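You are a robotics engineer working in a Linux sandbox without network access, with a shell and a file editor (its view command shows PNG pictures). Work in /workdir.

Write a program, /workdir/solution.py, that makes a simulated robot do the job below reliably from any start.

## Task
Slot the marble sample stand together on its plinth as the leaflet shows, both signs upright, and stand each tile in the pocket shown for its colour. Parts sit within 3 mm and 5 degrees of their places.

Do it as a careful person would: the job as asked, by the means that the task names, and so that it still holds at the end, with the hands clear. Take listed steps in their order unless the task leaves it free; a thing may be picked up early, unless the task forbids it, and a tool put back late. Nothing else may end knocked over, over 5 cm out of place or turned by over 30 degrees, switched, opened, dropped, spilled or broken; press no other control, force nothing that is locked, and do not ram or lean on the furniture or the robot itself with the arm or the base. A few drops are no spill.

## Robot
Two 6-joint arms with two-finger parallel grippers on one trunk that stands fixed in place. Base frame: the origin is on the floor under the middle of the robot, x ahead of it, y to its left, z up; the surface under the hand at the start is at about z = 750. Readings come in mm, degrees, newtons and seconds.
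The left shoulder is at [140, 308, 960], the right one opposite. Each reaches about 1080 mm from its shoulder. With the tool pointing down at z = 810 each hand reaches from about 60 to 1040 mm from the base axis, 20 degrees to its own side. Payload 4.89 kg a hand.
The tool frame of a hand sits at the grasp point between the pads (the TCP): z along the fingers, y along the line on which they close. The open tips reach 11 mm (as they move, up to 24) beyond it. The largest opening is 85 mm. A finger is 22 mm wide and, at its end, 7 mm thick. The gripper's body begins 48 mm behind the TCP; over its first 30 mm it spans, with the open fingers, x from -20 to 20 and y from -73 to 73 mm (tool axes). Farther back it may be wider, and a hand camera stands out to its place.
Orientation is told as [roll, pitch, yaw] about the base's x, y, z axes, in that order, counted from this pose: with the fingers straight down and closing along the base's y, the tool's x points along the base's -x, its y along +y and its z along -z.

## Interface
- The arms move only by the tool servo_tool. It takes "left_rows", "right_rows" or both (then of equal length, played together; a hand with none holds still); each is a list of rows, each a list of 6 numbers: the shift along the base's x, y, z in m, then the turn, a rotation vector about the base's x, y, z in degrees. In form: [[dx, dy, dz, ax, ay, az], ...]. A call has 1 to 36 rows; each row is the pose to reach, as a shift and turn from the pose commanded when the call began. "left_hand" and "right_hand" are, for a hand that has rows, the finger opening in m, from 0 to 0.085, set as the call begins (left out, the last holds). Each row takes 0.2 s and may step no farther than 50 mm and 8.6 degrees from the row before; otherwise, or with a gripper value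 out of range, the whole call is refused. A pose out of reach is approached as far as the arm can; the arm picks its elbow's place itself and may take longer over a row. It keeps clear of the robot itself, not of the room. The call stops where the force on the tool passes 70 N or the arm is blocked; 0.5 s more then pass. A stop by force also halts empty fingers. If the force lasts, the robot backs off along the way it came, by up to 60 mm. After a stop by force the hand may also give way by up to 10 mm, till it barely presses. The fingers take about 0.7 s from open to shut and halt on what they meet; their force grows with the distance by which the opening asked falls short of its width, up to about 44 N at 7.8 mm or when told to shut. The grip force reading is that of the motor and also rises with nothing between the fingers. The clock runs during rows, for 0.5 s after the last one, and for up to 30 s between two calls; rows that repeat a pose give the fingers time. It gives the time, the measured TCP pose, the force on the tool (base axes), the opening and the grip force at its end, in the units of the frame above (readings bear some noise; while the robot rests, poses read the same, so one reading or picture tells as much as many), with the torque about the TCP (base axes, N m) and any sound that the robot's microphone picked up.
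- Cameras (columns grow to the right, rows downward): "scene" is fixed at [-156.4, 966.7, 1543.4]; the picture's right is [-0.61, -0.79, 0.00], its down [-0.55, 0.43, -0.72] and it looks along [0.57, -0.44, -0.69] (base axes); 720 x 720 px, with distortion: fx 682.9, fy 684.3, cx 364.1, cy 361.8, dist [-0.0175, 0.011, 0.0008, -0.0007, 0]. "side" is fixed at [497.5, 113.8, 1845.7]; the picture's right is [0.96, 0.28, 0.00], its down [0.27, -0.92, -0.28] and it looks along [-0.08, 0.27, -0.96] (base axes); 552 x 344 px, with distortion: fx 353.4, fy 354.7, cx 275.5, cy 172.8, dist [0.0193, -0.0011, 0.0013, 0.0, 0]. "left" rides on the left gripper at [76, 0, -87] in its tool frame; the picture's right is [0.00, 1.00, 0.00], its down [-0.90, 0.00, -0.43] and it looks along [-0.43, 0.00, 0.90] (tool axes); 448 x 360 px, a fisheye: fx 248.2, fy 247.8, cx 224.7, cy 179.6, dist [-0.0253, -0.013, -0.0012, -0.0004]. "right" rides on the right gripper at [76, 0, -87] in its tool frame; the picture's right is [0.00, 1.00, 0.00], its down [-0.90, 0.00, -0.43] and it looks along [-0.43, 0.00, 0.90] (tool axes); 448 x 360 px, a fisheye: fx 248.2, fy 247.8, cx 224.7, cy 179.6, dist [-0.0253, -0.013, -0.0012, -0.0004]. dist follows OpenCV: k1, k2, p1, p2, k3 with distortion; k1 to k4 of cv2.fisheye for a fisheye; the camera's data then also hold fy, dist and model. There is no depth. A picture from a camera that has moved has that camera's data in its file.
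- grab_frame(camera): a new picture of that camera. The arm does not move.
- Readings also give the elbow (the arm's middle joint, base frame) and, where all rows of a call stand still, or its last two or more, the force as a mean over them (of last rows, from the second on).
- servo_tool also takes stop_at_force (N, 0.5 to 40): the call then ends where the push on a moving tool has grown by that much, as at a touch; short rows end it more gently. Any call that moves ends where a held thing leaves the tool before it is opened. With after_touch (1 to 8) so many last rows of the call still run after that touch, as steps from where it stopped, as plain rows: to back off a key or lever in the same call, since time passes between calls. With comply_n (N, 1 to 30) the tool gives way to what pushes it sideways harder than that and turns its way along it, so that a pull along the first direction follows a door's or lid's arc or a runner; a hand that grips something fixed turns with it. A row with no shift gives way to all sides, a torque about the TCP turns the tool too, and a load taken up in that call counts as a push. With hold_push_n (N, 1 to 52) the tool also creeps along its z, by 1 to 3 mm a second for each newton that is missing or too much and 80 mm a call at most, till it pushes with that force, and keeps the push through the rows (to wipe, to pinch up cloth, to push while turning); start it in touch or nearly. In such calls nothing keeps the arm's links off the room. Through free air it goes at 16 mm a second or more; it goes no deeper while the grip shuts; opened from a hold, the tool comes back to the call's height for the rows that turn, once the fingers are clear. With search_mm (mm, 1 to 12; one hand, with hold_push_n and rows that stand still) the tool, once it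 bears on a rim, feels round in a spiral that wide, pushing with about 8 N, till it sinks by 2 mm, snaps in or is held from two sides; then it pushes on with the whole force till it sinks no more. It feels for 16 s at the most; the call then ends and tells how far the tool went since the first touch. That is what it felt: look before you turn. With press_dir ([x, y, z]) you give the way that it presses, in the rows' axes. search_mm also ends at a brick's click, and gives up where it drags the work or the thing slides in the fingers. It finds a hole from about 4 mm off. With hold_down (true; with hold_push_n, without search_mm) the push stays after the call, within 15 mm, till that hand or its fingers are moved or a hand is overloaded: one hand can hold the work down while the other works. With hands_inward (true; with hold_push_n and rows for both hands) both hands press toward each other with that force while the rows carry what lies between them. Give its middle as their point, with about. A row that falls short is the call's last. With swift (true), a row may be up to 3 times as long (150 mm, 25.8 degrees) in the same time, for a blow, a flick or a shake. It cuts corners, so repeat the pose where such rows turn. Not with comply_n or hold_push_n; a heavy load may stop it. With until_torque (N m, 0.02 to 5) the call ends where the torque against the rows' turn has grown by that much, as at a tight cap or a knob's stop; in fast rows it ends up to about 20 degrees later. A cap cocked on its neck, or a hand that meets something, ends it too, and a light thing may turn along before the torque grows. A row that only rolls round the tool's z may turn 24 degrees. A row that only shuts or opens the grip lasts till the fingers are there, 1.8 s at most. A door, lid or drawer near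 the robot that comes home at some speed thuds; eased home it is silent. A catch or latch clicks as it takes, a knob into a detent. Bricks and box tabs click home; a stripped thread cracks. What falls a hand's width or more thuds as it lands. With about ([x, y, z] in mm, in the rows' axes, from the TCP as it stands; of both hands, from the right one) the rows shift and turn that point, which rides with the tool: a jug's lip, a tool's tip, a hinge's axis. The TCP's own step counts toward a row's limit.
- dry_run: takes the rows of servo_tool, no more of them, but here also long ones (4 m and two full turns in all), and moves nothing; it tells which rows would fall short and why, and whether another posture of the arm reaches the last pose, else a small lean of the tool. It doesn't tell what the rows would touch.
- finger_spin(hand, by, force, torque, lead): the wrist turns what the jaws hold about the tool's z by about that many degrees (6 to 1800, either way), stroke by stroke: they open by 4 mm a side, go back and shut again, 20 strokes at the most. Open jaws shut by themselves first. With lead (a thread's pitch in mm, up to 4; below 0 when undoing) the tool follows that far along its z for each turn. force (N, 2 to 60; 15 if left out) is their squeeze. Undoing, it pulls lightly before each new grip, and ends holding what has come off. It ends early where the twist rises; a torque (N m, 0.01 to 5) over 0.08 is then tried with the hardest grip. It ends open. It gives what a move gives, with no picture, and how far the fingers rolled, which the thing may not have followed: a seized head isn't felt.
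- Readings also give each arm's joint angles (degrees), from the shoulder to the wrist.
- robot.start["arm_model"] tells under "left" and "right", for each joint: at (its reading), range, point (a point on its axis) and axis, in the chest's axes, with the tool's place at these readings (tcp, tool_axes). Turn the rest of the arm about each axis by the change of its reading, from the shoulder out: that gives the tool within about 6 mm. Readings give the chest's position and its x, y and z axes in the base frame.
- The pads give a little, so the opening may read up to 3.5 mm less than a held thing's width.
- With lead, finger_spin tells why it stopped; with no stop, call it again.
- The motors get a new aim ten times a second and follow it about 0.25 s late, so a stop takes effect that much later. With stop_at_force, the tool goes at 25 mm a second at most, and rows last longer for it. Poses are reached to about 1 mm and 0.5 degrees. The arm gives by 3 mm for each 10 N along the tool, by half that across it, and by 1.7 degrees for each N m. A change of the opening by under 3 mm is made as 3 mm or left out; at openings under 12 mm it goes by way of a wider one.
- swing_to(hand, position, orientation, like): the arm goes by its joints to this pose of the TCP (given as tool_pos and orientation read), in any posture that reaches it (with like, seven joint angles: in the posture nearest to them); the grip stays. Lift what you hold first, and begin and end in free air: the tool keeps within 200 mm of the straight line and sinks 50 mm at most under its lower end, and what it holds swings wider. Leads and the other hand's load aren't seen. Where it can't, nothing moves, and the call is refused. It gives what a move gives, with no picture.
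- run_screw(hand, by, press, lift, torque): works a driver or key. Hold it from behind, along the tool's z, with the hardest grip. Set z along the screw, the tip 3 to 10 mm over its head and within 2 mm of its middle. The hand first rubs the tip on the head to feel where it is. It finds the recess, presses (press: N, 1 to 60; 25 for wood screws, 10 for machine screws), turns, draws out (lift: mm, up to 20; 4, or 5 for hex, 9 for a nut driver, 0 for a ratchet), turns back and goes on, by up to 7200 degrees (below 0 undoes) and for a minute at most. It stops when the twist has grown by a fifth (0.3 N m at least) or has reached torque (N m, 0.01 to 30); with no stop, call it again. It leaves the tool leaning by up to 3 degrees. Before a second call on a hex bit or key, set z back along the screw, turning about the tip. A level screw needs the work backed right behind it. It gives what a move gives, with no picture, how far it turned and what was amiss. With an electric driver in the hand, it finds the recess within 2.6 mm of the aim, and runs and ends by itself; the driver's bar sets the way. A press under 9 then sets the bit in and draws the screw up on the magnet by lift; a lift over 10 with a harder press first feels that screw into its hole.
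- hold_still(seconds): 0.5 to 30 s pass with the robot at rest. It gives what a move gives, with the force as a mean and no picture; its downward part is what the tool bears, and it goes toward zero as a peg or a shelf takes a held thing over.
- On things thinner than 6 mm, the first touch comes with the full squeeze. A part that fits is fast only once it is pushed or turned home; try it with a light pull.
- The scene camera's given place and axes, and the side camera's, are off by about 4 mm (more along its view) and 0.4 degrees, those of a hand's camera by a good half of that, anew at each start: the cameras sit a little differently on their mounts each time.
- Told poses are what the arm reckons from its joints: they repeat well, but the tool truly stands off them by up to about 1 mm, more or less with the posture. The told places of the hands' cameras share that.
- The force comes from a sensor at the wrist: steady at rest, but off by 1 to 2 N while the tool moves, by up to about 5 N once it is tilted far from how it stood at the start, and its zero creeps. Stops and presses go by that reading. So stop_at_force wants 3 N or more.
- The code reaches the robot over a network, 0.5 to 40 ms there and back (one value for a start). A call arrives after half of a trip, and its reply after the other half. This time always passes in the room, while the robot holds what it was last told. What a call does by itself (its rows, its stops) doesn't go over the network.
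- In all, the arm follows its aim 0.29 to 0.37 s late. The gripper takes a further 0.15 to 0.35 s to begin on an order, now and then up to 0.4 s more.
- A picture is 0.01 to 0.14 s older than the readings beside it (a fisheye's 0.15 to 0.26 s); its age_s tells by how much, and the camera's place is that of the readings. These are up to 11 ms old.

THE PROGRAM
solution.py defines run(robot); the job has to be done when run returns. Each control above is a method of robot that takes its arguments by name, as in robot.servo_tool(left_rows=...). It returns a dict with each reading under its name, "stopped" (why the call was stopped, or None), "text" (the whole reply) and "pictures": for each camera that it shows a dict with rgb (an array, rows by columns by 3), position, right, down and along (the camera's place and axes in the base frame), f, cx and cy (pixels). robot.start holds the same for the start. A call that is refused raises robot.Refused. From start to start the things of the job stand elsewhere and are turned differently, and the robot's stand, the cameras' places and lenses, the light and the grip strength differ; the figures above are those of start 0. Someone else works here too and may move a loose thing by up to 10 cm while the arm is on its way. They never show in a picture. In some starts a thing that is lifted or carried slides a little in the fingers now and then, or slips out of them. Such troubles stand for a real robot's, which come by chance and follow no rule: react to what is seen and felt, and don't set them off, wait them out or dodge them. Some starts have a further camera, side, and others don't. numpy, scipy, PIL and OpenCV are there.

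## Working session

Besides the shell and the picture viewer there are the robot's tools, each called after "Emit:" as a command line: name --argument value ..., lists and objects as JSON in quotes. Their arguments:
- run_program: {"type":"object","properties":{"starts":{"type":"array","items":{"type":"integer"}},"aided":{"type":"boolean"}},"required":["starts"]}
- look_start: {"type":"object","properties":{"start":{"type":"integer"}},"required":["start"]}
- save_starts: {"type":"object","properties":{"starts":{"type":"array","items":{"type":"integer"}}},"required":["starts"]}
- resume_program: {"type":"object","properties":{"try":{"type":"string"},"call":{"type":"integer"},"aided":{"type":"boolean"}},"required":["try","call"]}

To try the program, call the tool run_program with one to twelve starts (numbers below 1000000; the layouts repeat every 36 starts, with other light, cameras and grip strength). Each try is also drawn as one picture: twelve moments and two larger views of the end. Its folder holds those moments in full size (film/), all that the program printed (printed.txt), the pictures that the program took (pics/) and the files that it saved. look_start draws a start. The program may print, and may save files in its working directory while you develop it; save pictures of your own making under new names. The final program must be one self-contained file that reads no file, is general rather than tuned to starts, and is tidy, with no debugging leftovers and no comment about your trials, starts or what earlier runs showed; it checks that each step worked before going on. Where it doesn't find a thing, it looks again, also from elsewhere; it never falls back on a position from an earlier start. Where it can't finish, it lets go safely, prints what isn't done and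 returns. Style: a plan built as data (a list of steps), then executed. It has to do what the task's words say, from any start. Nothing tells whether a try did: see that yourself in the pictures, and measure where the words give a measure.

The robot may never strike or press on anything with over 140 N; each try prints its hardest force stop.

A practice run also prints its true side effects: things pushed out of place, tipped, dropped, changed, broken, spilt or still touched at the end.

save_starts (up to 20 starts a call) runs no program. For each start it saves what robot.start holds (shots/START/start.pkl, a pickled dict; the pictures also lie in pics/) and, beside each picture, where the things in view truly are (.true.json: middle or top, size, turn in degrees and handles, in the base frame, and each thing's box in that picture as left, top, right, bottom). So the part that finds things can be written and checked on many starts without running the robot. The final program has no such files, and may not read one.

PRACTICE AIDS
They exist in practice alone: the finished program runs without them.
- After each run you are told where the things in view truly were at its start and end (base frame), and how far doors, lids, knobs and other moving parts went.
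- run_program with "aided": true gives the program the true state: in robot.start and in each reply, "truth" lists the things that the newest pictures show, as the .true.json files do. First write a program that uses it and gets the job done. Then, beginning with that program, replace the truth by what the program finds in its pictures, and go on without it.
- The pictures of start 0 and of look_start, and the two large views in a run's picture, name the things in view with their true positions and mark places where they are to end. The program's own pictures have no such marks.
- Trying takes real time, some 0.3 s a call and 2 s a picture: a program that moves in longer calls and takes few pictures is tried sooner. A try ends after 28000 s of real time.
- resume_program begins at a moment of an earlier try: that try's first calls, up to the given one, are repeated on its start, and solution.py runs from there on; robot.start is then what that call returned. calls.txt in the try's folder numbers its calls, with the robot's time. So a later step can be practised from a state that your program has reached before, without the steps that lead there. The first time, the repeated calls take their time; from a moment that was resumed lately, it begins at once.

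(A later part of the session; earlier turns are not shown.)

```bash
cd /workdir && cat src/d_vision.py
```

```text
# ---------------------------------------------------------------- vision

BINS, GAMMA = 8, 1.8
PIXEL_BIAS, SHAPE_BIAS, LONG_EDGE = 0.2, 0.12, 60.0


class View:
    """A picture with its lens and, for a hand's camera, the pose and shape of the hand."""

    def __init__(self, picture, arm=None):
        self.rgb = picture['rgb'] * np.float32(arm.balance if arm else 1)
        self.focal = np.array([picture['f'], picture.get('fy', picture['f'])], np.float32)
        self.middle = np.array([picture['cx'], picture['cy']], np.float32)
        self.distortion = [float(k) for k in picture.get('dist', [0] * 5)]
        self.fisheye = picture.get('model') == 'fisheye'
        if arm:
            self.tool, self.camera = arm.pose, arm.camera
            self.fingers = moved(gripper(round(arm.opening + 1.5), 0)[:-2], arm.pose)
        else:
            axes = Rotation.from_matrix(np.transpose([picture[k] for k in ('right', 'down', 'along')])).as_matrix()
            self.tool, self.camera = frame(picture['position'], axes), Thing('camera', local=np.eye(4))
            self.fingers = np.zeros((0, 5, 3))

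    @property
    def pose(self):
        return self.tool @ self.camera.local

    @property
    def eye(self):
        return self.pose[:3, 3]

    def bent(self, angle):
        a, k = angle * angle, self.distortion
        return angle * (1 + a * (k[0] + a * (k[1] + a * (k[2] + a * k[3]))))

    def distorted(self, x, y):
        r, k = x * x + y * y, self.distortion
        scale = 1 + r * (k[0] + r * (k[1] + r * k[4]))
        return (x * scale + 2 * k[2] * x * y + k[3] * (r + 2 * x * x),
                y * scale + 2 * k[3] * x * y + k[2] * (r + 2 * y * y))

    def project(self, points):
        pose = self.pose.astype(points.dtype)
        x, y, z = pose[:3, :3].T @ points.reshape(-1, 3).T - (pose[:3, 3] @ pose[:3, :3])[:, None]
        if self.fisheye:
            radius = np.sqrt(x * x + y * y) + 1e-6
            scale = self.bent(np.minimum(np.arctan2(radius, z), 1.4)) / radius
            x, y = x * scale, y * scale
        else:
            z = np.maximum(z, 0.4 * np.hypot(x, y) + 1e-6)
            x, y = self.distorted(x / z, y / z)
        pixels = np.stack([x * self.focal[0] + self.middle[0], y * self.focal[1] + self.middle[1]], axis=-1)
        return pixels.reshape(points.shape[:-1] + (2,))

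    def rays(self, pixels):
        seen = (pixels - self.middle) / self.focal
        if self.fisheye:
            radius = angle = np.linalg.norm(seen, axis=1) + 1e-9
            for _ in range(6):
                angle = np.minimum(angle + radius - self.bent(angle), 1.4)
            rays = np.column_stack([seen * (np.sin(angle) / radius)[:, None], np.cos(angle)])
        else:
            flat = seen
            for _ in range(6):
                flat = flat + seen - np.column_stack(self.distorted(*flat.T))
            rays = unit(np.column_stack([flat, np.ones(len(flat))]))
        return rays @ self.pose[:3, :3].T

    def framed(self, pixels, border=5):
        height, width = self.rgb.shape[:2]
        u, v = pixels[..., 0], pixels[..., 1]
        inside = (u > border) & (u < width - 1 - border) & (v > border) & (v < height - 1 - border)
        if self.fisheye:
            inside &= np.hypot(u - self.middle[0], v - self.middle[1]) < 0.98 * self.focal[0] - border
        return inside

    def colours(self, pixels):
        spots = pixels.reshape(-1, 1 if pixels.ndim == 2 else pixels.shape[-2], 2).astype(np.float32)
        return cv2.remap(self.rgb, spots, None, cv2.INTER_CUBIC).reshape(pixels.shape[:-1] + (3,))

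    @cached_property
    def usable(self):
        """The pixels that show the room and not the hand."""
        height, width = self.rgb.shape[:2]
        pixels = np.stack(np.meshgrid(np.arange(0, width, 4) + 1.5, np.arange(0, height, 4) + 1.5), axis=-1)
        free = self.framed(pixels, 1)
        if len(self.fingers):
            free &= ~hidden(self.fingers, self.eye, self.eye + 300 * self.rays(pixels.reshape(-1, 2))).reshape(free.shape)
        free = cv2.resize(free.astype(np.uint8), (width, height), interpolation=cv2.INTER_NEAREST)
        return cv2.erode(free, np.ones((5, 5), np.uint8)) > 0

    @cached_property
    def edges(self):
        """For each pixel, how much of an edge it is (0 to 1) and the angle of the edge's normal."""
        smooth = cv2.GaussianBlur(self.rgb, (0, 0), 0.7)
        gx, gy = (cv2.Sobel(smooth, cv2.CV_32F, *order, scale=1 / 8) for order in ((1, 0), (0, 1)))
        double, mixed, power = (cv2.GaussianBlur(m, (0, 0), 0.7) for m in
                                (dot(gx, gx) - dot(gy, gy), 2 * dot(gx, gy), dot(gx, gx) + dot(gy, gy)))
        angle = np.arctan2(mixed, double) / 2
        slope = np.sqrt(dot(gx, gx) + dot(gy, gy))
        u, v = np.meshgrid(*(np.arange(n, dtype=np.float32) for n in slope.shape[::-1]))
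        crest = np.all([slope >= 0.97 * cv2.remap(slope, u + k * np.cos(angle), v + k * np.sin(angle), cv2.INTER_LINEAR)
                        for k in (-1, 1)], axis=0)
        straight = np.hypot(double, mixed) / (power + 1e-3)
        strength = np.clip((slope - 2) / (3 + 0.08 * smooth.mean(axis=2)), 0, 1) * straight * crest * self.usable
        return strength.astype(np.float32), angle

    @cached_property
    def responses(self):
        """How well an edge of each direction is matched at each pixel: coarse, middling and fine."""
        strength, angle = self.edges
        layers = np.stack([strength * np.maximum(np.cos(2 * (angle - np.pi * k / BINS)), 0) ** 2
                           for k in range(BINS)], axis=-1).astype(np.float32)
        levels = []
        for fade, steps in ((0.85, 5), (0.75, 3), (0.55, 2)):
            spread = layers
            for k in range(steps):
                kernel = cv2.getStructuringElement(cv2.MORPH_RECT if k % 2 else cv2.MORPH_CROSS, (3, 3))
                spread = np.maximum(spread, fade * cv2.dilate(spread, kernel))
            levels.append((255 * cv2.GaussianBlur(spread, (0, 0), 0.6)).astype(np.uint8))
        return levels


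def likeness(pixels, colour):
    """How well the pixels match a colour under any likely light, from 0 to 1."""
    colour = np.array(colour, np.float32)
    gain = np.clip(pixels @ colour / (colour @ colour), 0.42, 2.1)[..., None]
    error = pixels - gain * colour
    washed_out = (pixels.max(axis=-1) > 235) & (colour.max() > 130)
    spread = 4 + np.where(washed_out, 0.2, 0.085) * gain[..., 0] * np.linalg.norm(colour)
    return np.exp(-0.5 * dot(error, error) / spread ** 2).astype(np.float32)


class Finder:
    """Scores and improves guesses (x, y, z, yaw) at where a part rests in one attitude."""

    def __init__(self, kind, rest, views, heights, random, taken=()):
        self.rest, self.views, self.heights, self.random = rest, views, np.array(heights, float), random
        shape, rotation = kind.shape, rest[:3, :3]
        self.period = 180 if any(abs(rotation[2] @ axis) > 0.99 for axis in kind.flips) else 360
        points, normals = apply(rest, shape.points), shape.normals @ rotation.T
        skin, skin_normals = apply(rest, shape.skin), shape.skin_normals @ rotation.T
        lowest = points[:, 2].min() + min(0.3 * np.ptp(points[:, 2]), TRAY_SLOT + 1)
        solids = blocks(shape.boxes, rest)
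        eyes = [apply(rest, shape.centre) + 400 * turn(a * Z) @ (0.6, 0, 0.8) for a in range(0, 360, 45)]

        def choose(spots, count):
            shown = np.mean([~hidden(solids, eye, spots) for eye in eyes], axis=0)
            good = np.flatnonzero((shown > 0.3) & (spots[:, 2] > lowest))
            return good[np.linspace(0, len(good) - 1, min(count, len(good))).astype(int)]

        edge, face = choose(points, 64), choose(skin, 32)
        self.points, self.tangents, self.normals = points[edge], (shape.tangents @ rotation.T)[edge], normals[edge]
        self.skin, self.skin_normals = skin[face], skin_normals[face]
        self.likeness = [likeness(cv2.GaussianBlur(view.rgb, (0, 0), 0.6), kind.colour) for view in views]
        for (view, match), thing in itertools.product(zip(views, self.likeness), taken):
            pixels = view.project(apply(thing.pose, thing.kind.shape.points))
            cv2.fillConvexPoly(match, cv2.convexHull(pixels.astype(np.int32)), 0.2)

    def pose(self, guess):
        return frame(guess[:3], turn(guess[3] * Z)) @ self.rest

    def seeds(self, count, around, radius):
        """Guesses that lay a level edge of the part on an edge of its colour in a picture."""
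        guesses = []
        for view, match in zip(self.views, self.likeness):
            strength, angle = view.edges
            weight = strength * cv2.dilate(match, np.ones((5, 5), np.uint8)) ** 2
            v, u = np.nonzero(weight > 0.1)
            pixels = np.column_stack([u, v]).astype(float)
            along = np.column_stack([-np.sin(angle[v, u]), np.cos(angle[v, u])])
            rays, beside = view.rays(pixels), view.rays(pixels + along)
            rays, beside = (r / np.maximum(-r[:, 2:], 1e-3) for r in (rays, beside))
            ground = view.eye + rays * (view.eye[2] - self.heights[0] - self.points[:, 2].mean())
            weight = weight[v, u] * (np.linalg.norm(ground[:, :2] - around[:2], axis=1) < radius + np.abs(self.points).max())
            if weight.sum() < 3:
                continue
            number = int(min(count, 60 * weight.sum()))
            i = self.random.choice(len(weight), number, p=weight / weight.sum())
            j = self.random.choice(np.flatnonzero(np.abs(self.tangents[:, 2]) < 0.01), number)
            z, way = self.random.choice(self.heights, number), beside[i] - rays[i]
            yaw = (np.arctan2(way[:, 1], way[:, 0]) - np.arctan2(self.tangents[j, 1], self.tangents[j, 0])
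                   + np.pi * self.random.integers(2, size=number))
            spot = view.eye + rays[i] * (view.eye[2] - z - self.points[j, 2])[:, None]
            spot -= np.einsum('nij,nj->ni', turn(np.degrees(yaw)[:, None] * Z), self.points[j])
            found = np.column_stack([spot, np.degrees(yaw)])
            found = found[np.linalg.norm(found[:, :2] - around[:2], axis=1) < radius]
            guesses.append(found[np.argsort(-self.score(found, 0, [view]))[:400]])
        return np.vstack(guesses) if guesses else np.zeros((0, 4))

    def score(self, guesses, level, only=None):
        """The share of the part's edges and faces that the pictures bear out."""
        guesses = guesses.astype(np.float32)
        rotations = turn(guesses[:, 3:] * Z).astype(np.float32)
        sums = np.zeros((4, len(guesses)))

        def placed(points):
            return np.tensordot(rotations, points.astype(np.float32), (2, 1)).transpose(0, 2, 1) + guesses[:, None, :3]

        points, ahead, skin = placed(self.points), placed(self.points + self.tangents), placed(self.skin)
        for view, match in zip(self.views, self.likeness):
            if only and view not in only:
                continue
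            eye = np.einsum('nji,nj->ni', rotations, view.eye - guesses[:, :3])
            size = np.array(match.shape[::-1]) - 1

            def look_up(pixels, facing):
                u, v = np.moveaxis(np.clip(pixels + 0.5, 0, size).astype(np.int32), -1, 0)
                return v, u, facing & view.usable[v, u] & (u > 0) & (v > 0) & (u < size[0]) & (v < size[1])

            pixels = view.project(points)
            way = view.project(ahead) - pixels
            distance = np.linalg.norm(eye, axis=1)[:, None]
            fronts = [eye @ n.T - dot(n, self.points) > 0.02 * distance for n in self.normals.transpose(1, 0, 2)]
            v, u, seen = look_up(pixels, fronts[0] | fronts[1])
            direction = np.rint(np.arctan2(way[..., 0], -way[..., 1]) * (BINS / np.pi)).astype(np.int32) % BINS
            weight = seen * np.hypot(way[..., 0], way[..., 1]) * np.where(fronts[0] & fronts[1], 0.5, 1)
            sums[:2] += dot(weight, view.responses[level][v, u, direction]) / 255, weight.sum(axis=1)
            facing = (eye @ self.skin_normals.T - dot(self.skin_normals, self.skin)) / distance
            v, u, seen = look_up(view.project(skin), facing > 0.2)
            weight = seen * facing * view.focal[0] / distance
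            sums[2:] += dot(weight, match[v, u]), weight.sum(axis=1)
        return sums[0] / (sums[1] + 0.08 * len(self.points)) * np.sqrt(sums[2] / (sums[3] + 0.02 * len(self.skin)))

    def search(self, around, radius, count=6000):
        """The best few poses, with their scores."""
        guesses = self.seeds(count, around, radius)
        reach = np.abs(self.points[:, :2]).max()
        for level, keep, spread in ((0, 40, 6), (0, 24, 4), (1, 12, 3), (1, 8, 2), (2, 6, 1.2), (2, 6, 0.6)):
            if not len(guesses):
                return []
            guesses = self.distinct(guesses, self.score(guesses, level), keep, reach)
            for _ in range(2):
                steps = self.random.normal(size=(len(guesses), 30, 4)) * spread * (1, 1, 0.5, 57 / reach)
                steps *= self.random.random(steps.shape) < 0.6
                steps[:, 0] = 0
                tried = guesses[:, None] + steps
                resting = self.heights[np.abs(tried[..., 2:3] - self.heights).argmin(axis=-1)]
                tried[..., 2] = np.clip(tried[..., 2], resting - 1, resting + 2)
                best = self.score(tried.reshape(-1, 4), level).reshape(len(guesses), -1).argmax(axis=1)
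                guesses = tried[np.arange(len(tried)), best]
        return [(score, self.pose(guess)) for score, guess in zip(self.score(guesses, 2), guesses)]

    def distinct(self, guesses, scores, keep, reach):
        guesses, kept = guesses[np.argsort(-scores)], []
        while len(guesses) and len(kept) < keep:
            kept.append(guesses[0])
            apart = np.linalg.norm(guesses[:, :3] - guesses[0, :3], axis=1)
            turned = np.abs(np.sin(np.pi * (guesses[:, 3] - guesses[0, 3]) / self.period))
            guesses = guesses[apart + reach * turned > 6 + 0.06 * reach]
        return np.array(kept)


def nearest_edges(view, pixels, normals, radius):
    """For each pixel, the offset along its normal to the likeliest edge, and how clear that edge is (0 to 1)."""
    steps = np.arange(-radius - 1, radius + 1.01, 0.5)
    along = normals[:, ::-1] * (-1, 1)
    spots = pixels[:, None] + steps[:, None] * normals[:, None]
    profile = np.mean([view.colours(spots + side * along[:, None]) for side in (-1.2, 0, 1.2)], axis=0)
    level = profile.mean(axis=(1, 2), keepdims=True) + 1
    profile = level / GAMMA * (np.maximum(profile, 0) / level) ** GAMMA
    slope = np.linalg.norm(profile[:, 2:] - profile[:, :-2], axis=2)
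    peaks = (slope[:, 1:-1] >= slope[:, 2:]) & (slope[:, 1:-1] > slope[:, :-2])
    merit = peaks * np.sqrt(slope[:, 1:-1]) * np.exp(-(steps[2:-2] / radius) ** 2)
    rows, best = np.arange(len(pixels)), merit.argmax(axis=1) + 1
    a, b, c = (slope[rows, best + k] for k in (-1, 0, 1))
    offsets = steps[best + 1] + np.clip(0.25 * (a - c) / (a - 2 * b + c - 1e-9), -0.25, 0.25)
    return offsets, peaks.any(axis=1) * np.clip((b - 3) / (6 + 0.12 * level.ravel()), 0, 1)


def outline(view, things):
    """For each thing, its edge points that the picture shows apart from other edges."""
    solids = np.vstack([view.fingers] + [thing.solids for thing in things])
    owners = np.concatenate([np.full(len(thing.kind.shape.points), k) for k, thing in enumerate(things)])
    numbers = np.concatenate([np.arange(len(thing.kind.shape.points)) for thing in things])
    points = np.vstack([apply(thing.pose, thing.kind.shape.points) for thing in things])
    tangents = np.vstack([thing.kind.shape.tangents @ thing.pose[:3, :3].T for thing in things])
    pixels = view.project(points)
    ways = view.project(points + tangents) - pixels
    floors = np.array([thing.floor for thing in things])[owners]
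    shown = np.flatnonzero(view.framed(pixels, 7) & (np.linalg.norm(ways, axis=1) > 0.15) & (points[:, 2] > floors))
    shown = shown[~hidden(solids, view.eye, points[shown])]
    pairs = shown[cKDTree(pixels[shown]).query_pairs(4.0, output_type='ndarray')]
    i, j = np.vstack([pairs, pairs[:, ::-1]]).T
    ways, apart = unit(ways), pixels[j] - pixels[i]
    crowded = ((np.abs(apart[:, 0] * ways[i, 1] - apart[:, 1] * ways[i, 0]) < 2.0) & (np.abs(dot(ways[i], ways[j])) > 0.8)
               & (np.linalg.norm(np.cross(points[j] - points[i], tangents[i]), axis=1) > 1.0))
    shown = np.setdiff1d(shown, i[crowded])
    return {thing: numbers[shown[owners[shown] == k]] for k, thing in enumerate(things)}


def refine(views, things, freedom, radii=(4, 3, 2, 1.5, 1.5)):
    """Moves the free things and cameras till the things' edges lie on those of the pictures.

    freedom gives for each how far it may be off: shifts and turns along the axes of its parent.
    The points of one straight edge err together, so a long edge counts for little more than a short one.
    Returns for each thing the share of its outline that is matched, and that outline's length in pixels.
    """
    free = list(freedom)
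    stiffness = 1 / np.concatenate([freedom[body] for body in free]) ** 2
    total = np.zeros(6 * len(free))

    def pivot(body):
        return np.zeros(3) if body.kind and isinstance(body.parent, Arm) else body.local[:3, 3]

    def compare(view, thing, chosen, movers, radius):
        shape, pose = thing.kind.shape, thing.pose
        points = apply(pose, shape.points[chosen])
        pixels = view.project(points)
        flow = (view.project(points[:, None] + 0.1 * np.eye(3)) - pixels[:, None]) / 0.1
        ways = np.einsum('nk,nkj->nj', shape.tangents[chosen] @ pose[:3, :3].T, flow)
        normals, lengths = unit(ways[:, ::-1] * (-1, 1)), np.linalg.norm(ways, axis=1) * shape.step
        pull, slopes = dot(flow, normals[:, None]), np.zeros((len(points), len(free), 6))
        for body in movers:
            parent = view.tool if body is view.camera else body.parent.pose if body.parent else np.eye(4)
            local = (-pull if body is view.camera else pull) @ parent[:3, :3]
            lever = apply(inverse(parent), points) - pivot(body)
            slopes[:, free.index(body)] = np.hstack([local, np.radians(np.cross(lever, local))])
        creases = (dot(shape.normals[chosen], ((view.eye - points) @ pose[:3, :3])[:, None]) > 0).all(axis=1)
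        offsets, clear = nearest_edges(view, pixels, normals, radius)
        offsets += ~creases * shape.rounding * dot(pull @ pose[:3, :3], shape.normals[chosen].sum(axis=1))
        lines, trust = shape.lines[chosen], clear * np.minimum(lengths / 2, 2)
        trust /= 1 + np.bincount(lines, trust)[lines] * (PIXEL_BIAS ** 2 + SHAPE_BIAS ** 2 * dot(pull, pull))
        return (slopes.reshape(len(points), -1), offsets, clear, trust, creases, lengths,
                1 / (1 + np.bincount(lines, lengths)[lines] / LONG_EDGE), [things.index(thing)] * len(points))

    for stage, radius in enumerate(radii):
        if stage in (0, len(radii) - 2):
            outlines = [outline(view, things) for view in views]
        rows = [compare(view, thing, chosen, movers, radius)
                for view, shown in zip(views, outlines) for thing, chosen in shown.items()
                for movers in [[body for body in (thing, thing.parent, view.camera) if body in freedom]]
                if movers and len(chosen) >= 3]
        if not rows:
            return {thing: (0.0, 0.0) for thing in things}
        slopes, offsets, clear, trust, creases, lengths, shares, owners = map(np.concatenate, zip(*rows))
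        step = np.zeros_like(total)
        for _ in range(6):
            weights = trust / (1 + ((offsets - slopes @ step) / (radius / 4)) ** 2) ** 1.5
            step = np.linalg.solve((slopes.T * weights) @ slopes + np.diag(stiffness),
                                   (slopes.T * weights) @ offsets - stiffness * total)
        total += step
        for body, change in zip(free, step.reshape(-1, 6)):
            body.local = frame(pivot(body) + change[:3], turn(change[3:])) @ frame(-pivot(body)) @ body.local
    matched = lengths * np.minimum(2 * clear, 1) * np.exp(-((offsets - slopes @ step) / 0.8) ** 2)
    lengths = np.where(creases, matched + 0.3 * (lengths - matched), lengths)
    matched, weighed, lengths = (np.bincount(owners, w, len(things)) for w in (shares * matched, shares * lengths, lengths))
    return dict(zip(things, zip(matched / (weighed + 1e-6), lengths)))


def surface(thing, views, things):
    """The colours that the pictures show on the thing's faces, and the area of picture that each stands for."""
    solids = np.vstack([other.solids for other in things])
    points, normals = apply(thing.pose, thing.kind.shape.skin), thing.kind.shape.skin_normals @ thing.pose[:3, :3].T
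    colours, areas = [np.zeros((1, 3))], [[1e-6]]
    for view in views:
        pixels, facing = view.project(points), dot(normals, unit(view.eye - points))
        shown = np.flatnonzero(view.framed(pixels) & (facing > 0.25) & (points[:, 2] > thing.floor))
        shown = shown[~hidden(np.vstack([solids, view.fingers]), view.eye, points[shown])]
        if len(shown):
            colours.append(view.colours(pixels[shown]))
            areas.append(facing[shown] * (view.focal[0] / np.linalg.norm(view.eye - points[shown], axis=1)) ** 2)
    return np.vstack(colours), np.concatenate(areas)


def colour_gap(a, b):
    """How far two colours are apart, with little regard to how brightly they are lit."""
    ratio = np.log((np.maximum(a, 0) + 8) / np.add(b, 8))
    return np.hypot(ratio.mean() / 0.6, np.linalg.norm(ratio - ratio.mean()) / 0.1)
```

```bash
cd /workdir && cat src/e_world.py && cat src/h_plan.py src/j_run.py
```

```text
# ---------------------------------------------------------------- the robot's picture of the table


class World:
    """The things as far as they are known, and safe ways for the arms among them."""

    def __init__(self, robot):
        self.robot, self.random = robot, np.random.default_rng(0)
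        self.arms = [Arm(robot, 'left'), Arm(robot, 'right')]
        self.plinth, self.leaflet = Thing('plinth', PLINTH), Thing('leaflet', LEAFLET)
        self.trays = [Thing('tray', kind) for kind in TRAYS]
        self.parts = ([Thing('brass plate', PLATE), Thing('header sign', HEADER)]
                      + [Thing('side', SIDE) for _ in range(2)] + [Thing('rail', RAIL) for _ in range(3)]
                      + [Thing(f'{colour} tile', kind) for colour, kind in TILES.items()])
        self.table = TABLE_Z

    @property
    def things(self):
        return [thing for thing in (self.plinth, self.leaflet, *self.trays, *self.parts) if thing.known]

    @property
    def loose(self):
        return [part for part in self.parts if part.known and part.parent is None]

    @property
    def unfitted(self):
        return [part for part in self.parts if part.parent is None]

    @property
    def fitted(self):
        return [part for part in self.parts if part.parent is self.plinth]

    @property
    def surveyed(self):
        return all(part.known for part in self.parts)

    @property
    def working(self):
        return [arm for arm in self.arms if arm.calibrated]

    def held(self, arm):
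        return next((part for part in self.parts if part.parent is arm), None)

    def nearest(self, spot):
        return min(self.arms, key=lambda arm: np.linalg.norm(arm.base - spot))

    def overlaps(self, thing, others):
        """Whether the thing would be inside one of the others; parts may be sunk in a tray."""
        solids = [other.solids for other in others
                  if not any(a.kind in TRAYS and b.kind.holds for a, b in ((thing, other), (other, thing)))]
        return bool(solids) and clearance(thing.solids, np.vstack(solids)) < -2.5

    def resting(self, part):
        """The pose close to the part's own in which it rests flat on the table, on a tray or in a tray's slot, if any."""
        axes, top = part.pose[:3, :3].T, frame((*part.centre[:2], part.heights.max()))
        up = max([*axes, *-axes], key=lambda axis: axis[2])
        flat = top @ frame(rotation=turn(unit(np.cross(up, Z)) * angle_between(up, Z))) @ inverse(top) @ part.pose
        on_tray = [np.all(np.abs(apply(inverse(tray.pose), part.centre)[:2]) < tray.kind.shape.size[:2] / 2)
                   for tray in self.trays if tray.known]
        levels = [TRAY_TOP - TRAY_SLOT, TRAY_TOP] * (any(on_tray) or len(on_tray) < 2) + [0] * (not any(on_tray))
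        rises = self.table + np.array(levels) - apply(flat, part.kind.shape.corners)[:, 2].min()
        rise = min(rises, key=abs)
        return [shifted(flat, rise * Z)] if abs(rise) < 6 and angle_between(up, Z) < 7 else []

    def slab(self, top):
        return blocks([span((-3000, 3000), (-3000, 3000), (0, top))])

    def obstacles(self, arm, without=None, parked=False):
        """Everything that this arm must keep off; parked takes the other arm to be at its home."""
        other = self.arms[1 - self.arms.index(arm)]
        floor = self.table + (0 if all(tray.known for tray in self.trays) else TRAY_TOP)
        return np.vstack([self.slab(floor if self.leaflet.known else self.table + 260),
                          other.solids(other.home if parked else other.pose, gripper(FULL_OPENING, 4))]
                         + [thing.solids for thing in self.things if thing is not without and thing.parent is not arm])

    def route(self, arm, goal, opening):
        """Rows up, across as low as is safe, and down to the goal; the way down is given apart."""
        start, load, fixed = arm.aim, self.held(arm), self.obstacles(arm)
        hand = np.vstack([gripper(round(opening)), gripper(round(arm.opening))[:10]])
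        if load:
            hand = np.vstack([hand, blocks(load.kind.shape.boxes, load.local)])
        top = max([self.table + (0 if self.surveyed else 160)] + [part.heights.max() for part in self.loose])
        far = np.linalg.norm(goal[:2, 3] - start[:2, 3]) > 40
        below = np.vstack([fixed, self.slab(min(top, self.table + 160))]) if far else fixed

        def free(poses, solids, room):
            sweeps = np.diff(poses[:, :3, 3], axis=0, append=poses[-1:, :3, 3])
            return clearance(arm.solids(poses, hand), solids, sweeps, room + 1).min() > room

        for level in np.arange(min(start[2, 3], goal[2, 3]), self.table + 520, 12):
            ends = [shifted(pose, max(level - pose[2, 3], 0) * Z) for pose in (start, goal)]
            up, down = (np.array([a] + line(a, b, 40)) for a, b in ((start, ends[0]), (ends[1], goal)))
            if not all(np.allclose(arm.within_reach(leg), leg) or free(arm.within_reach(leg), fixed, 0) for leg in (up, down)):
                continue
            for long_way in (False, True):
                across = arm.within_reach(np.array([ends[0]] + swing(*ends, long_way)))
                roll = arm.posture(across)['roll']
                if (np.abs(np.diff(roll)).max() < 60 and arm.slack(across).min() > min(0, *arm.slack(across[[0, -1]])) - 1
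                        and free(across, below, (22 if load else 12) if far or gap(*ends)[1] > 10 else 0)):
                    rows = [*arm.within_reach(up[1:]), *across[1:]], list(arm.within_reach(down[1:]))
                    return [[row for a, b in zip([first] + leg, leg) if sum(gap(a, b)) > 0.01 for row in line(a, b, 49, 8.4)]
                            for first, leg in zip((start, across[-1]), rows)]
        return None

    def park(self, arm):
        if gap(arm.aim, arm.home)[0] > 20:
            way = self.route(arm, arm.home, arm.opening)
            if way is None:
                raise NoWay(f'the {arm.name} arm finds no way back')
            arm.go(way[0] + way[1])

    def travel(self, arm, goal, opening=None, stay_above=False):
        """Takes the hand to the goal, or to the safe height over it, with the other arm out of the way."""
        self.park(self.arms[1 - self.arms.index(arm)])
        way = self.route(arm, goal, arm.opening if opening is None else opening)
        if way is None:
            raise NoWay(f'the {arm.name} arm finds no free way')
        arm.go(way[0] + ([] if stay_above else way[1]), opening, rest=2)
        arm.settle()

    def look(self, arm):
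        return View(self.robot.grab_frame(camera=arm.name)['pictures'][arm.name], arm)

    def viewpoints(self, arm, target, distance, sight=-Z, roll=None):
        """Poses from which the hand's camera sees the target, the best first, each with its cost."""
        tilts = [np.zeros(3)] + [tilt * turn(a * Z) @ X for tilt in (12, 24, 36, 48) for a in range(0, 360, 30)]
        rotations = (turn(tilts)[:, None] @ turn(np.arange(0, 360, 20)[:, None] * Z) @ TOOL_DOWN).reshape(-1, 3, 3)
        lines = rotations @ turn(-15 * Y) @ Z
        poses = frame(target - distance * lines - rotations @ CAMERA_MOUNT[:3, 3], rotations)
        rolls = arm.posture(poses)['roll']
        costs = angle_between(lines, sight) + 0.3 * angle_between(rotations[:, :, 2], -Z)
        costs += 0.08 * np.abs(rolls - arm.posture(arm.aim)['roll']) if roll is None else 0.5 * np.abs(rolls - roll)
        order = np.argsort(costs)
        order = order[arm.slack(poses[order]) > 4][:150]
        fixed = np.vstack([self.obstacles(arm, parked=True), self.slab(self.table + (60 if self.surveyed else 160))])
        room = clearance(arm.solids(poses[order], gripper(FULL_OPENING)), fixed, limit=20) if len(order) else []
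        return [(costs[k], poses[k]) for k, spare in zip(order, room) if spare > 15]

    def inspect(self, target, distance, arms=None, **wishes):
        """A picture of the target by the arm that is best placed for it, or None."""
        options = [(cost + 15 * (gap(arm.aim, arm.home)[0] < 20), arm, pose)
                   for arm in arms or self.working for cost, pose in self.viewpoints(arm, target, distance, **wishes)[:3]]
        for _, arm, pose in sorted(options, key=lambda option: option[0]):
            try:
                self.travel(arm, pose, None if self.held(arm) else FULL_OPENING)
                return self.look(arm)
            except NoWay:
                continue
        return None
# ---------------------------------------------------------------- the plan


@dataclass(eq=False)
class Step:
    """One part to fit. Its place is told from the plinth; rims are the heights above it at which it can catch.

    It bears on the parts of earlier steps (or on the plinth, for None) at the two points given with them.
    """
    label: str
    kind: Kind
    place: np.ndarray
    rims: tuple
    bearings: tuple
    drops: tuple = (0,)
    part: Thing = None

    @property
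    def points(self):
        return np.array([point for _, point in self.bearings])


def make_plan(colours):
    """The steps in the leaflet's order; colours holds the tiles' names in rows from the front."""
    foot = PLINTH_TOP - SIDE_SLOT
    plate = Step('the brass plate', PLATE, frame((0, PLATE_Y, PLINTH_TOP - PLATE_SLOT)), (PLATE_SLOT,),
                 ((None, -40 * X), (None, 40 * X)))
    sides = [Step(f'the {name} side', SIDE, frame((x, SIDE_Y, foot)), (SIDE_SLOT,), ((None, -60 * Y), (None, 60 * Y)))
             for name, x in (('left', -SIDE_X), ('right', SIDE_X))]
    on_sides = ((sides[0], -SIDE_X * X), (sides[1], SIDE_X * X))
    rails = [Step(f'the {name} rail', RAIL, frame((0, SIDE_Y + y, foot + z - NOTCH)), (2 * NOTCH, NOTCH), on_sides)
             for name, (y, z) in zip(('front', 'middle', 'back'), SEATS)]
    header = Step('the header sign', HEADER, frame((0, SIDE_Y + FORK[0], foot + FORK[1] - NOTCH)),
                  (SIDE.shape.size[2] - FORK[1] + NOTCH, NOTCH), on_sides)
    tiles = [Step(f'the {row[k]} tile', TILES[row[k]], rail.place @ frame((POCKETS_X[k], 0, RAIL.shape.size[2] - POCKET)),
                  (POCKET,), ((rail, -25 * X), (rail, 25 * X)), drops=(0, 4, 8))
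             for rail, row in zip(rails[::-1], colours[::-1]) for k in (0, 2, 1)]
    return [plate, *sides, *rails, header, *tiles]
def run(robot):
    world = World(robot)
    scout = Scout(world)
    fitter, plan = Fitter(world, scout), []
    try:
        scout.survey()
        plan = make_plan(scout.read_leaflet())
        for step in plan:
            fitter.fit(step)
        for step in fitter.review(plan):
            fitter.fit(step)
    except (Trouble, robot.Refused) as trouble:
        print(trouble)
    fitter.withdraw()
    undone = [step.label for step in plan if step.part not in world.fitted]
    print('Not done: ' + (', '.join(undone) or 'the whole stand') if undone or not plan else 'The stand is complete.')
```

```bash
cd /workdir && cat src/f_scout.py
```

```text
# ---------------------------------------------------------------- finding things

LOOSE = np.array([3, 3, 2, 3, 3, 3])
LEVEL = np.array([3, 3, 0.3, 0.05, 0.05, 3])
MOUNTED = np.array([2.5, 2.5, 2.5, 0.25, 0.25, 0.25])
AS_SEEN = np.array([1.5, 1.5, 0.8, 0.15, 0.15, 0.5])
AS_EXPECTED = np.array([0.3, 0.3, 0.1, 0.05, 0.05, 0.2])
GRIPPED = np.array([0.6, 0.3, 0.6, 0.4, 0.5, 0.4])
SLID = np.array([3, 0.3, 3, 0.4, 3, 0.4])
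SEATED = np.array([0.35, 0.35, 0.02, 0.02, 0.02, 0.15])
CONVINCING, DOUBTFUL, WORK_RADIUS = 0.52, 0.35, 520


def grid(step, count):
    return [(x, y, 0) for x, y in itertools.product(step * np.arange(-count, count + 1), repeat=2)]


def ring(middle, radius, count):
    return [middle + radius * turn(360 * k / count * Z) @ X for k in range(count)]


class Scout:
    """Finds things in pictures and keeps the world up to date."""

    def __init__(self, world):
        self.world, self.vouched = world, None

    def freedom(self, thing):
        return LOOSE if thing.kind.holds or thing.kind is LEAFLET else LEVEL

    def judge(self, thing, views, freedom):
        """Fits a guess to the pictures and tells how well they bear it out, from 0 to 1."""
        near = [thing] + [other for other in self.world.things if other is not thing and other.near(thing, 150)]
        support, length = refine(views, near, {thing: freedom}, (3, 2, 1.5, 1.5))[thing]
        colours, areas = surface(thing, views, near)
        thing.shown = np.median(colours, axis=0)
        return support * length / (length + 30) * np.average(likeness(colours, thing.kind.colour), weights=areas) ** 0.4

    def settle(self, part, views):
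        """Fits a loose part to the pictures, resting flat unless they speak against that; gives the merit."""
        fits = []
        for pose, freedom, bonus in [(part.pose, LOOSE, 0)] + [(flat, LEVEL, 0.15) for flat in self.world.resting(part)]:
            part.local = pose
            merit = self.judge(part, views, freedom)
            fits.append((merit + bonus, merit, part.local))
        _, merit, part.local = max(fits, key=lambda fit: fit[0])
        return merit

    def sightings(self, kind, views, around, radius, rests):
        """Guesses at things of a kind that are not known yet, each with its merit."""
        world = self.world
        heights = kind.levels if rests == 1 else (0, TRAY_TOP - TRAY_SLOT, TRAY_TOP)
        taken = [thing for thing in world.things if thing.kind.colour == kind.colour]
        scored = [pair for rest in kind.rests[:max(rests, 1 + (kind is RAIL))] for pair in
                  Finder(kind, rest, views, np.add(heights, world.table), world.random, taken).search(around, radius)]
        guesses = [Thing('guess', kind, pose) for score, pose in sorted(scored, key=lambda pair: -pair[0]) if score > 0.15]
        guesses = [guess for guess in guesses if not world.overlaps(guess, world.things)]
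        return [(self.judge(guess, views, self.freedom(guess)), guess) for guess in guesses[:4 + 4 * (rests > 1) + 4 * (kind is RAIL)]]

    def find(self, wanted, regions, rests=1):
        """Looks for the wanted things that are not known; each region is pictures, a spot and a radius round it."""
        kinds = dict.fromkeys(thing.kind for thing in wanted if not thing.known)
        seen = [sighting for kind in kinds for region in regions for sighting in self.sightings(kind, *region, rests)]
        known = [Thing('guess', thing.kind, thing.pose, shown=thing.shown) for thing in wanted if thing.known]
        taken = list(known)
        for merit, guess in sorted(seen, key=lambda sighting: -sighting[0]):
            places, filled = (sum(thing.kind.shape is guess.kind.shape for thing in group) for group in (wanted, taken))
            if merit > CONVINCING and filled < places and not self.world.overlaps(guess, taken):
                taken.append(guess)
        if len(taken) > len(known):
            costs = [[colour_gap(guess.shown, thing.kind.colour) ** 2 if guess.kind.shape is thing.kind.shape else 1e6
                      for thing in wanted] for guess in taken]
            for thing in wanted:
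                thing.local = None
            for i, j in zip(*linear_sum_assignment(costs)):
                wanted[j].put(taken[i].pose)
                wanted[j].shown = taken[i].shown
            return self.find(wanted, regions, rests)
        return all(thing.known for thing in wanted)

    def views_of(self, spot, distance=310, heading=None, arms=None):
        """Two pictures of a spot, from opposite sides."""
        aside = 0.3 * turn((self.world.random.uniform(0, 360) if heading is None else heading) * Z) @ X
        views = [self.world.inspect(spot, distance, arms, sight=unit(sign * aside - Z)) for sign in (-1, 1)]
        return [view for view in views if view]

    def seek(self, wanted, around):
        """Looks for lost things at a spot, then round it, then all over the work."""
        world = self.world
        around = np.array([*around[:2], world.table + 20])
        spots = [around, *ring(around, 170, 5), *(thing.centre for thing in (*world.trays, world.plinth) if thing.known)]
        middle = world.plinth.centre if world.plinth.known else around
        return any(self.find(wanted, [(self.views_of(spot), spot, 250)], rests=6)
                   for spot in spots if np.linalg.norm(spot - middle) < WORK_RADIUS)

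    def best_fit(self, thing, view, shifts):
        """The pose that suits one picture best, of those reached from each of some shifts in the thing's own axes."""
        guesses = [Thing('guess', thing.kind, thing.pose @ frame(shift)) for shift in shifts]

        def support(guess):
            return refine([view], [guess], {guess: LOOSE}, (3, 2, 1.5, 1.5))[guess][0]

        return max(guesses, key=support).pose

    def adjust(self, views):
        """Fits the cameras' mounts and all that is known to the pictures at once."""
        freedom = {thing: self.freedom(thing) for thing in self.world.things}
        self.world.plinth.local[2, 3] = self.world.table
        refine(views, list(freedom), freedom | {view.camera: MOUNTED / 3 for view in views}, (3, 2, 1.5, 1.5))

    def calibrate(self, arm, views):
        """Finds how the hand's camera sits and what colour cast it has, from its pictures of the plinth."""
        plinth, corners = self.world.plinth, PLINTH.shape.corners
        seen = [inverse(view.pose) @ self.best_fit(plinth, view, grid(4, 2)) for view in views]
        doubts = np.concatenate([MOUNTED, LEVEL / (10 if self.world.working else 1)])

        def changed(change):
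            return [frame(pose[:3, 3] + part[:3], turn(part[3:]) @ pose[:3, :3])
                    for pose, part in zip((CAMERA_MOUNT, plinth.pose), (change * doubts).reshape(2, 6))]

        def errors(change):
            mount, pose = changed(change)
            misses = [apply(view.tool @ mount @ local, corners) - apply(pose, corners) for view, local in zip(views, seen)]
            return np.concatenate([np.ravel(misses * np.array([1, 1, 0.4])), change])

        arm.camera.local, plinth.local = changed(least_squares(errors, np.zeros(12)).x)
        gain = PLINTH.colour / np.median(surface(plinth, views, [plinth])[0], axis=0).clip(1)
        arm.balance, arm.calibrated = np.clip(gain / gain.mean(), 0.8, 1.25), True
        for view in views:
            view.rgb *= np.float32(arm.balance)

    def overview(self, arm, spot, rolls=(-60, 70), distance=430):
        views = [self.world.inspect(spot, distance, [arm], roll=roll) for roll in rolls]
        return [view for view in views if view]

    def find_plinth(self):
        """Finds the plinth, first where the fixed cameras show it; gives the pictures that the hand took of it."""
        world, pictures = self.world, self.world.robot.start['pictures']
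        middle = np.array([600, 0, world.table])
        scored = [pair for name in ('scene', 'side') if name in pictures for pair in sorted(
            Finder(PLINTH, PLINTH.rests[0], [View(pictures[name])], [world.table], world.random).search(middle, 900),
            key=lambda pair: -pair[0])[:1]]
        for spot in [pose[:3, 3] for score, pose in scored if score > 0.25] + [middle + y * Y for y in (0, 350, -350)]:
            arm = world.nearest(spot)
            views = self.overview(arm, spot)
            if any(self.find([world.plinth], [([view], spot, 350)]) for view in views):
                self.calibrate(arm, views)
                world.plinth.local = None
                if self.find([world.plinth], [(views, spot, 350)]):
                    return views
        raise Trouble('the plinth is not to be seen')

    def wooden_patches(self, views):
        """The middles of the two places round the plinth that look most like a tray."""
        steps = np.arange(-560.0, 561, 10)
        offsets = np.stack(np.broadcast_arrays(steps[:, None], steps, TRAY_TOP - PLINTH_TOP / 2), axis=-1)
        wood, seen = np.zeros((2, len(steps), len(steps)))
        for view in views:
            pixels = view.project(self.world.plinth.centre + offsets)
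            wood += view.framed(pixels) * likeness(view.colours(pixels), TRAYS[0].colour)
            seen += view.framed(pixels)
        wood = cv2.GaussianBlur(wood / np.maximum(seen, 1), (0, 0), 7) * (np.linalg.norm(offsets, axis=-1) < 440)
        for _ in TRAYS:
            best = offsets[np.unravel_index(wood.argmax(), wood.shape)]
            wood[np.linalg.norm(offsets - best, axis=-1) < 330] = 0
            yield self.world.plinth.centre + best

    def survey(self):
        """Finds the plinth, the leaflet, the trays and the parts."""
        world = self.world
        views = self.find_plinth()
        centre, regions = world.plinth.centre, []
        for spot in [None, *ring(centre, 130, 4)]:
            views += [] if spot is None else self.overview(world.nearest(centre), spot, [0])
            if self.find([world.leaflet], [(views[-2:], centre, 480)]):
                break
        else:
            raise Trouble('the leaflet is not to be seen')
        for spot in sorted(self.wooden_patches(views), key=lambda spot: not world.nearest(spot).calibrated):
            arm = world.nearest(spot)
            if not arm.calibrated:
                own = self.overview(arm, centre)
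                self.calibrate(arm, own)
                views += own
            close = self.views_of(spot, 330, 90 + np.degrees(np.arctan2(*(spot - centre)[1::-1])), [arm])
            regions.append((views[:2] + close, spot, 280))
            views += close
        self.adjust(views)
        self.find(world.parts, regions)
        self.find(world.trays, [(pictures, spot, 120) for pictures, spot, _ in regions])
        for _, spot, _ in regions:
            if not all(part.known for part in world.parts):
                self.seek(world.parts, spot)
        for arm in sorted(world.working, key=lambda arm: arm is world.nearest(centre)):
            views += self.overview(arm, centre, (75, -75), 215)
        self.adjust(views)
        for part in world.loose:
            self.settle(part, views)

    def read_leaflet(self):
        """The colours of the tiles in the leaflet's view from above, in rows from the front."""
        world, leaflet, names = self.world, self.world.leaflet, list(TILES)
        cells = CHART_SCALE * np.array([[(x + along, y + SIDE_Y, 0) for along in (-12, -6, 0, 6, 12)]
                                        for y, _ in SEATS for x in POCKETS_X])
        for distance, aside in ((240, 0), (280, 0.3), (280, -0.3), (330, 0)):
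            spot = leaflet.pose[:3, 3]
            view = world.inspect(spot, distance, sight=unit(aside * leaflet.pose[:3, 0] - leaflet.pose[:3, 2] - Z))
            if view is None:
                continue
            leaflet.put(self.best_fit(leaflet, view, grid(6, 1)))
            colours = np.median(view.colours(view.project(apply(leaflet.pose, cells))), axis=1)
            gaps = np.array([[colour_gap(colour, TILES[name].colour) for name in names] for colour in colours])
            cell, order = linear_sum_assignment(gaps ** 2)
            if np.count_nonzero(gaps.argmin(axis=1) == order) >= 8 and gaps[cell, order].max() < 6:
                return np.take(names, order).reshape(len(SEATS), -1).tolist()
        raise Trouble('the leaflet cannot be read')

    def find_missing(self):
        for part in self.world.unfitted:
            if not part.known and part.last_seen is not None:
                self.seek(self.world.unfitted, part.last_seen)

    def confirm(self, part, views):
        """Fits a loose part to the pictures, and makes sure from the last one that neither it nor a neighbour has gone."""
        self.settle(part, views)
        near = [other for other in self.world.loose if other.near(part, 30)]
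        fits = refine(views[-1:], self.world.things, {other: AS_EXPECTED for other in near}, (1.5, 1.5))
        gone = [other for other in near if fits[other][0] < 0.2 and fits[other][1] > 150]
        if self.judge(part, views[-1:], AS_EXPECTED) < DOUBTFUL:
            gone.append(part)
        for other in set(gone):
            other.forget()
        if gone:
            raise Changed(f'the {gone[-1].name} is not where it was')

    def fit_stand(self, views, pose):
        """Fits the plinth, from this pose on, and the parts on it to the pictures; tells how well they match."""
        world = self.world
        world.plinth.local = frame((*pose[:2, 3], world.table), turn(np.degrees(np.arctan2(*pose[1::-1, 0])) * Z))
        fits = refine(views, world.things, {world.plinth: AS_SEEN} | {part: SEATED for part in world.fitted})
        supports, lengths = np.transpose([fits[thing] for thing in (world.plinth, *world.fitted)])
        return supports @ lengths / (lengths.sum() + 30)

    def follow_stand(self, view):
        """Fits the stand to the picture; if it does not show there, it is looked for from above."""
        world, plinth = self.world, self.world.plinth
        before, layout = plinth.pose, [part.local for part in world.fitted]

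        def merit(views, pose):
            for part, local in zip(world.fitted, layout):
                part.local = local
            return self.fit_stand(views, pose)

        if merit([view], before) > DOUBTFUL or self.vouched == len(layout):
            return
        views = self.views_of(plinth.centre, 330)
        found = Finder(PLINTH, PLINTH.rests[0], views, [world.table], world.random).search(plinth.centre, 200)
        guesses = [before @ frame(shift) for shift in grid(6, 1)] + [pose @ turned for _, pose in found
                                                                     for turned in (np.eye(4), frame(rotation=turn(180 * Z)))]
        if merit(views, max(guesses, key=lambda pose: merit(views, pose))) < DOUBTFUL:
            plinth.local = before
        if max(gap(plinth.pose, before)) < 3:
            self.vouched = len(layout)
        raise Changed('the stand did not show where it was expected')

    def follow_held(self, view, part):
        """Fits the held part to the picture: as it was gripped, unless it shows clearly that it has slid."""
        gripped, pads = part.local, frame((0, 0, tip_reach(part.parent.holding) - 10))

        def fit(pose, freedom, things, radii):
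            part.local = pose
            return refine([view], things, {part: freedom}, radii)[part][0], part.local

        slides = [pads @ frame((x, 0, z), turn(angle * Y)) @ inverse(pads) @ gripped
                  for x, z, angle in itertools.product((-5, 0, 5), (-5, 0, 5, 10), (-7, 0, 7))]
        slid = max((fit(pose, SLID, [part], (7, 4, 2, 1.5)) for pose in slides), key=lambda pair: pair[0])[1]
        (loose, slid), (firm, gripped) = (fit(pose, freedom, self.world.things, (3, 2, 1.5, 1.5))
                                          for pose, freedom in ((slid, SLID), (gripped, GRIPPED)))
        part.local = slid if loose > firm + 0.08 else gripped
        return max(loose, firm)

    def measure(self, arm):
        """Fits the held part and the stand to one picture, so that they are known well against each other."""
        view = self.world.look(arm)
        self.follow_held(view, self.world.held(arm))
        self.follow_stand(view)

    def check_seat(self, step, views):
        """Whether the step's part shows at its place; if it shows clearly next to it, it is loose. None if neither is sure."""
        world, part, expected, fits = self.world, step.part, step.part.local, []
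        for rises in [(0, 0)] + [ends for rim in step.rims for ends in ((rim, rim), (0, rim), (rim, 0))]:
            part.local = nudged(expected, step.points, np.outer(rises, Z))
            merit = self.judge(part, views, LOOSE / 2)
            distance, angle = gap(*(pose @ frame(part.kind.shape.centre) for pose in (part.local, step.place)))
            fits.append((merit, distance < 2.5 and angle < 4, part.local))
        merit, seated, local = max(fits, key=lambda fit: fit[0] + 0.06 * fit[1])
        part.local = expected
        if seated and merit > DOUBTFUL:
            self.fit_stand(views, world.plinth.pose)
            return True
        if merit > CONVINCING:
            part.put(world.plinth.pose @ local)
            return False
        return None

    def seated(self, step, view=None):
        """Checks a part that has been let go, from other sides if need be; one that is not seated is loose again."""
        world, part = self.world, step.part
        face = part.pose[:3, part.kind.shape.size.argmin()]
        face = face * np.sign(face @ (part.centre - world.nearest(part.centre).base))
        looks = (world.inspect(part.centre, 220, sight=unit(turn(angle * Z) @ face * 0.7 - Z)) for angle in (0, 180, 60))
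        for view in filter(None, itertools.chain([view], looks)):
            self.follow_stand(view)
            verdict = self.check_seat(step, [view])
            if verdict is not None:
                return verdict
        part.forget()
        return False
```

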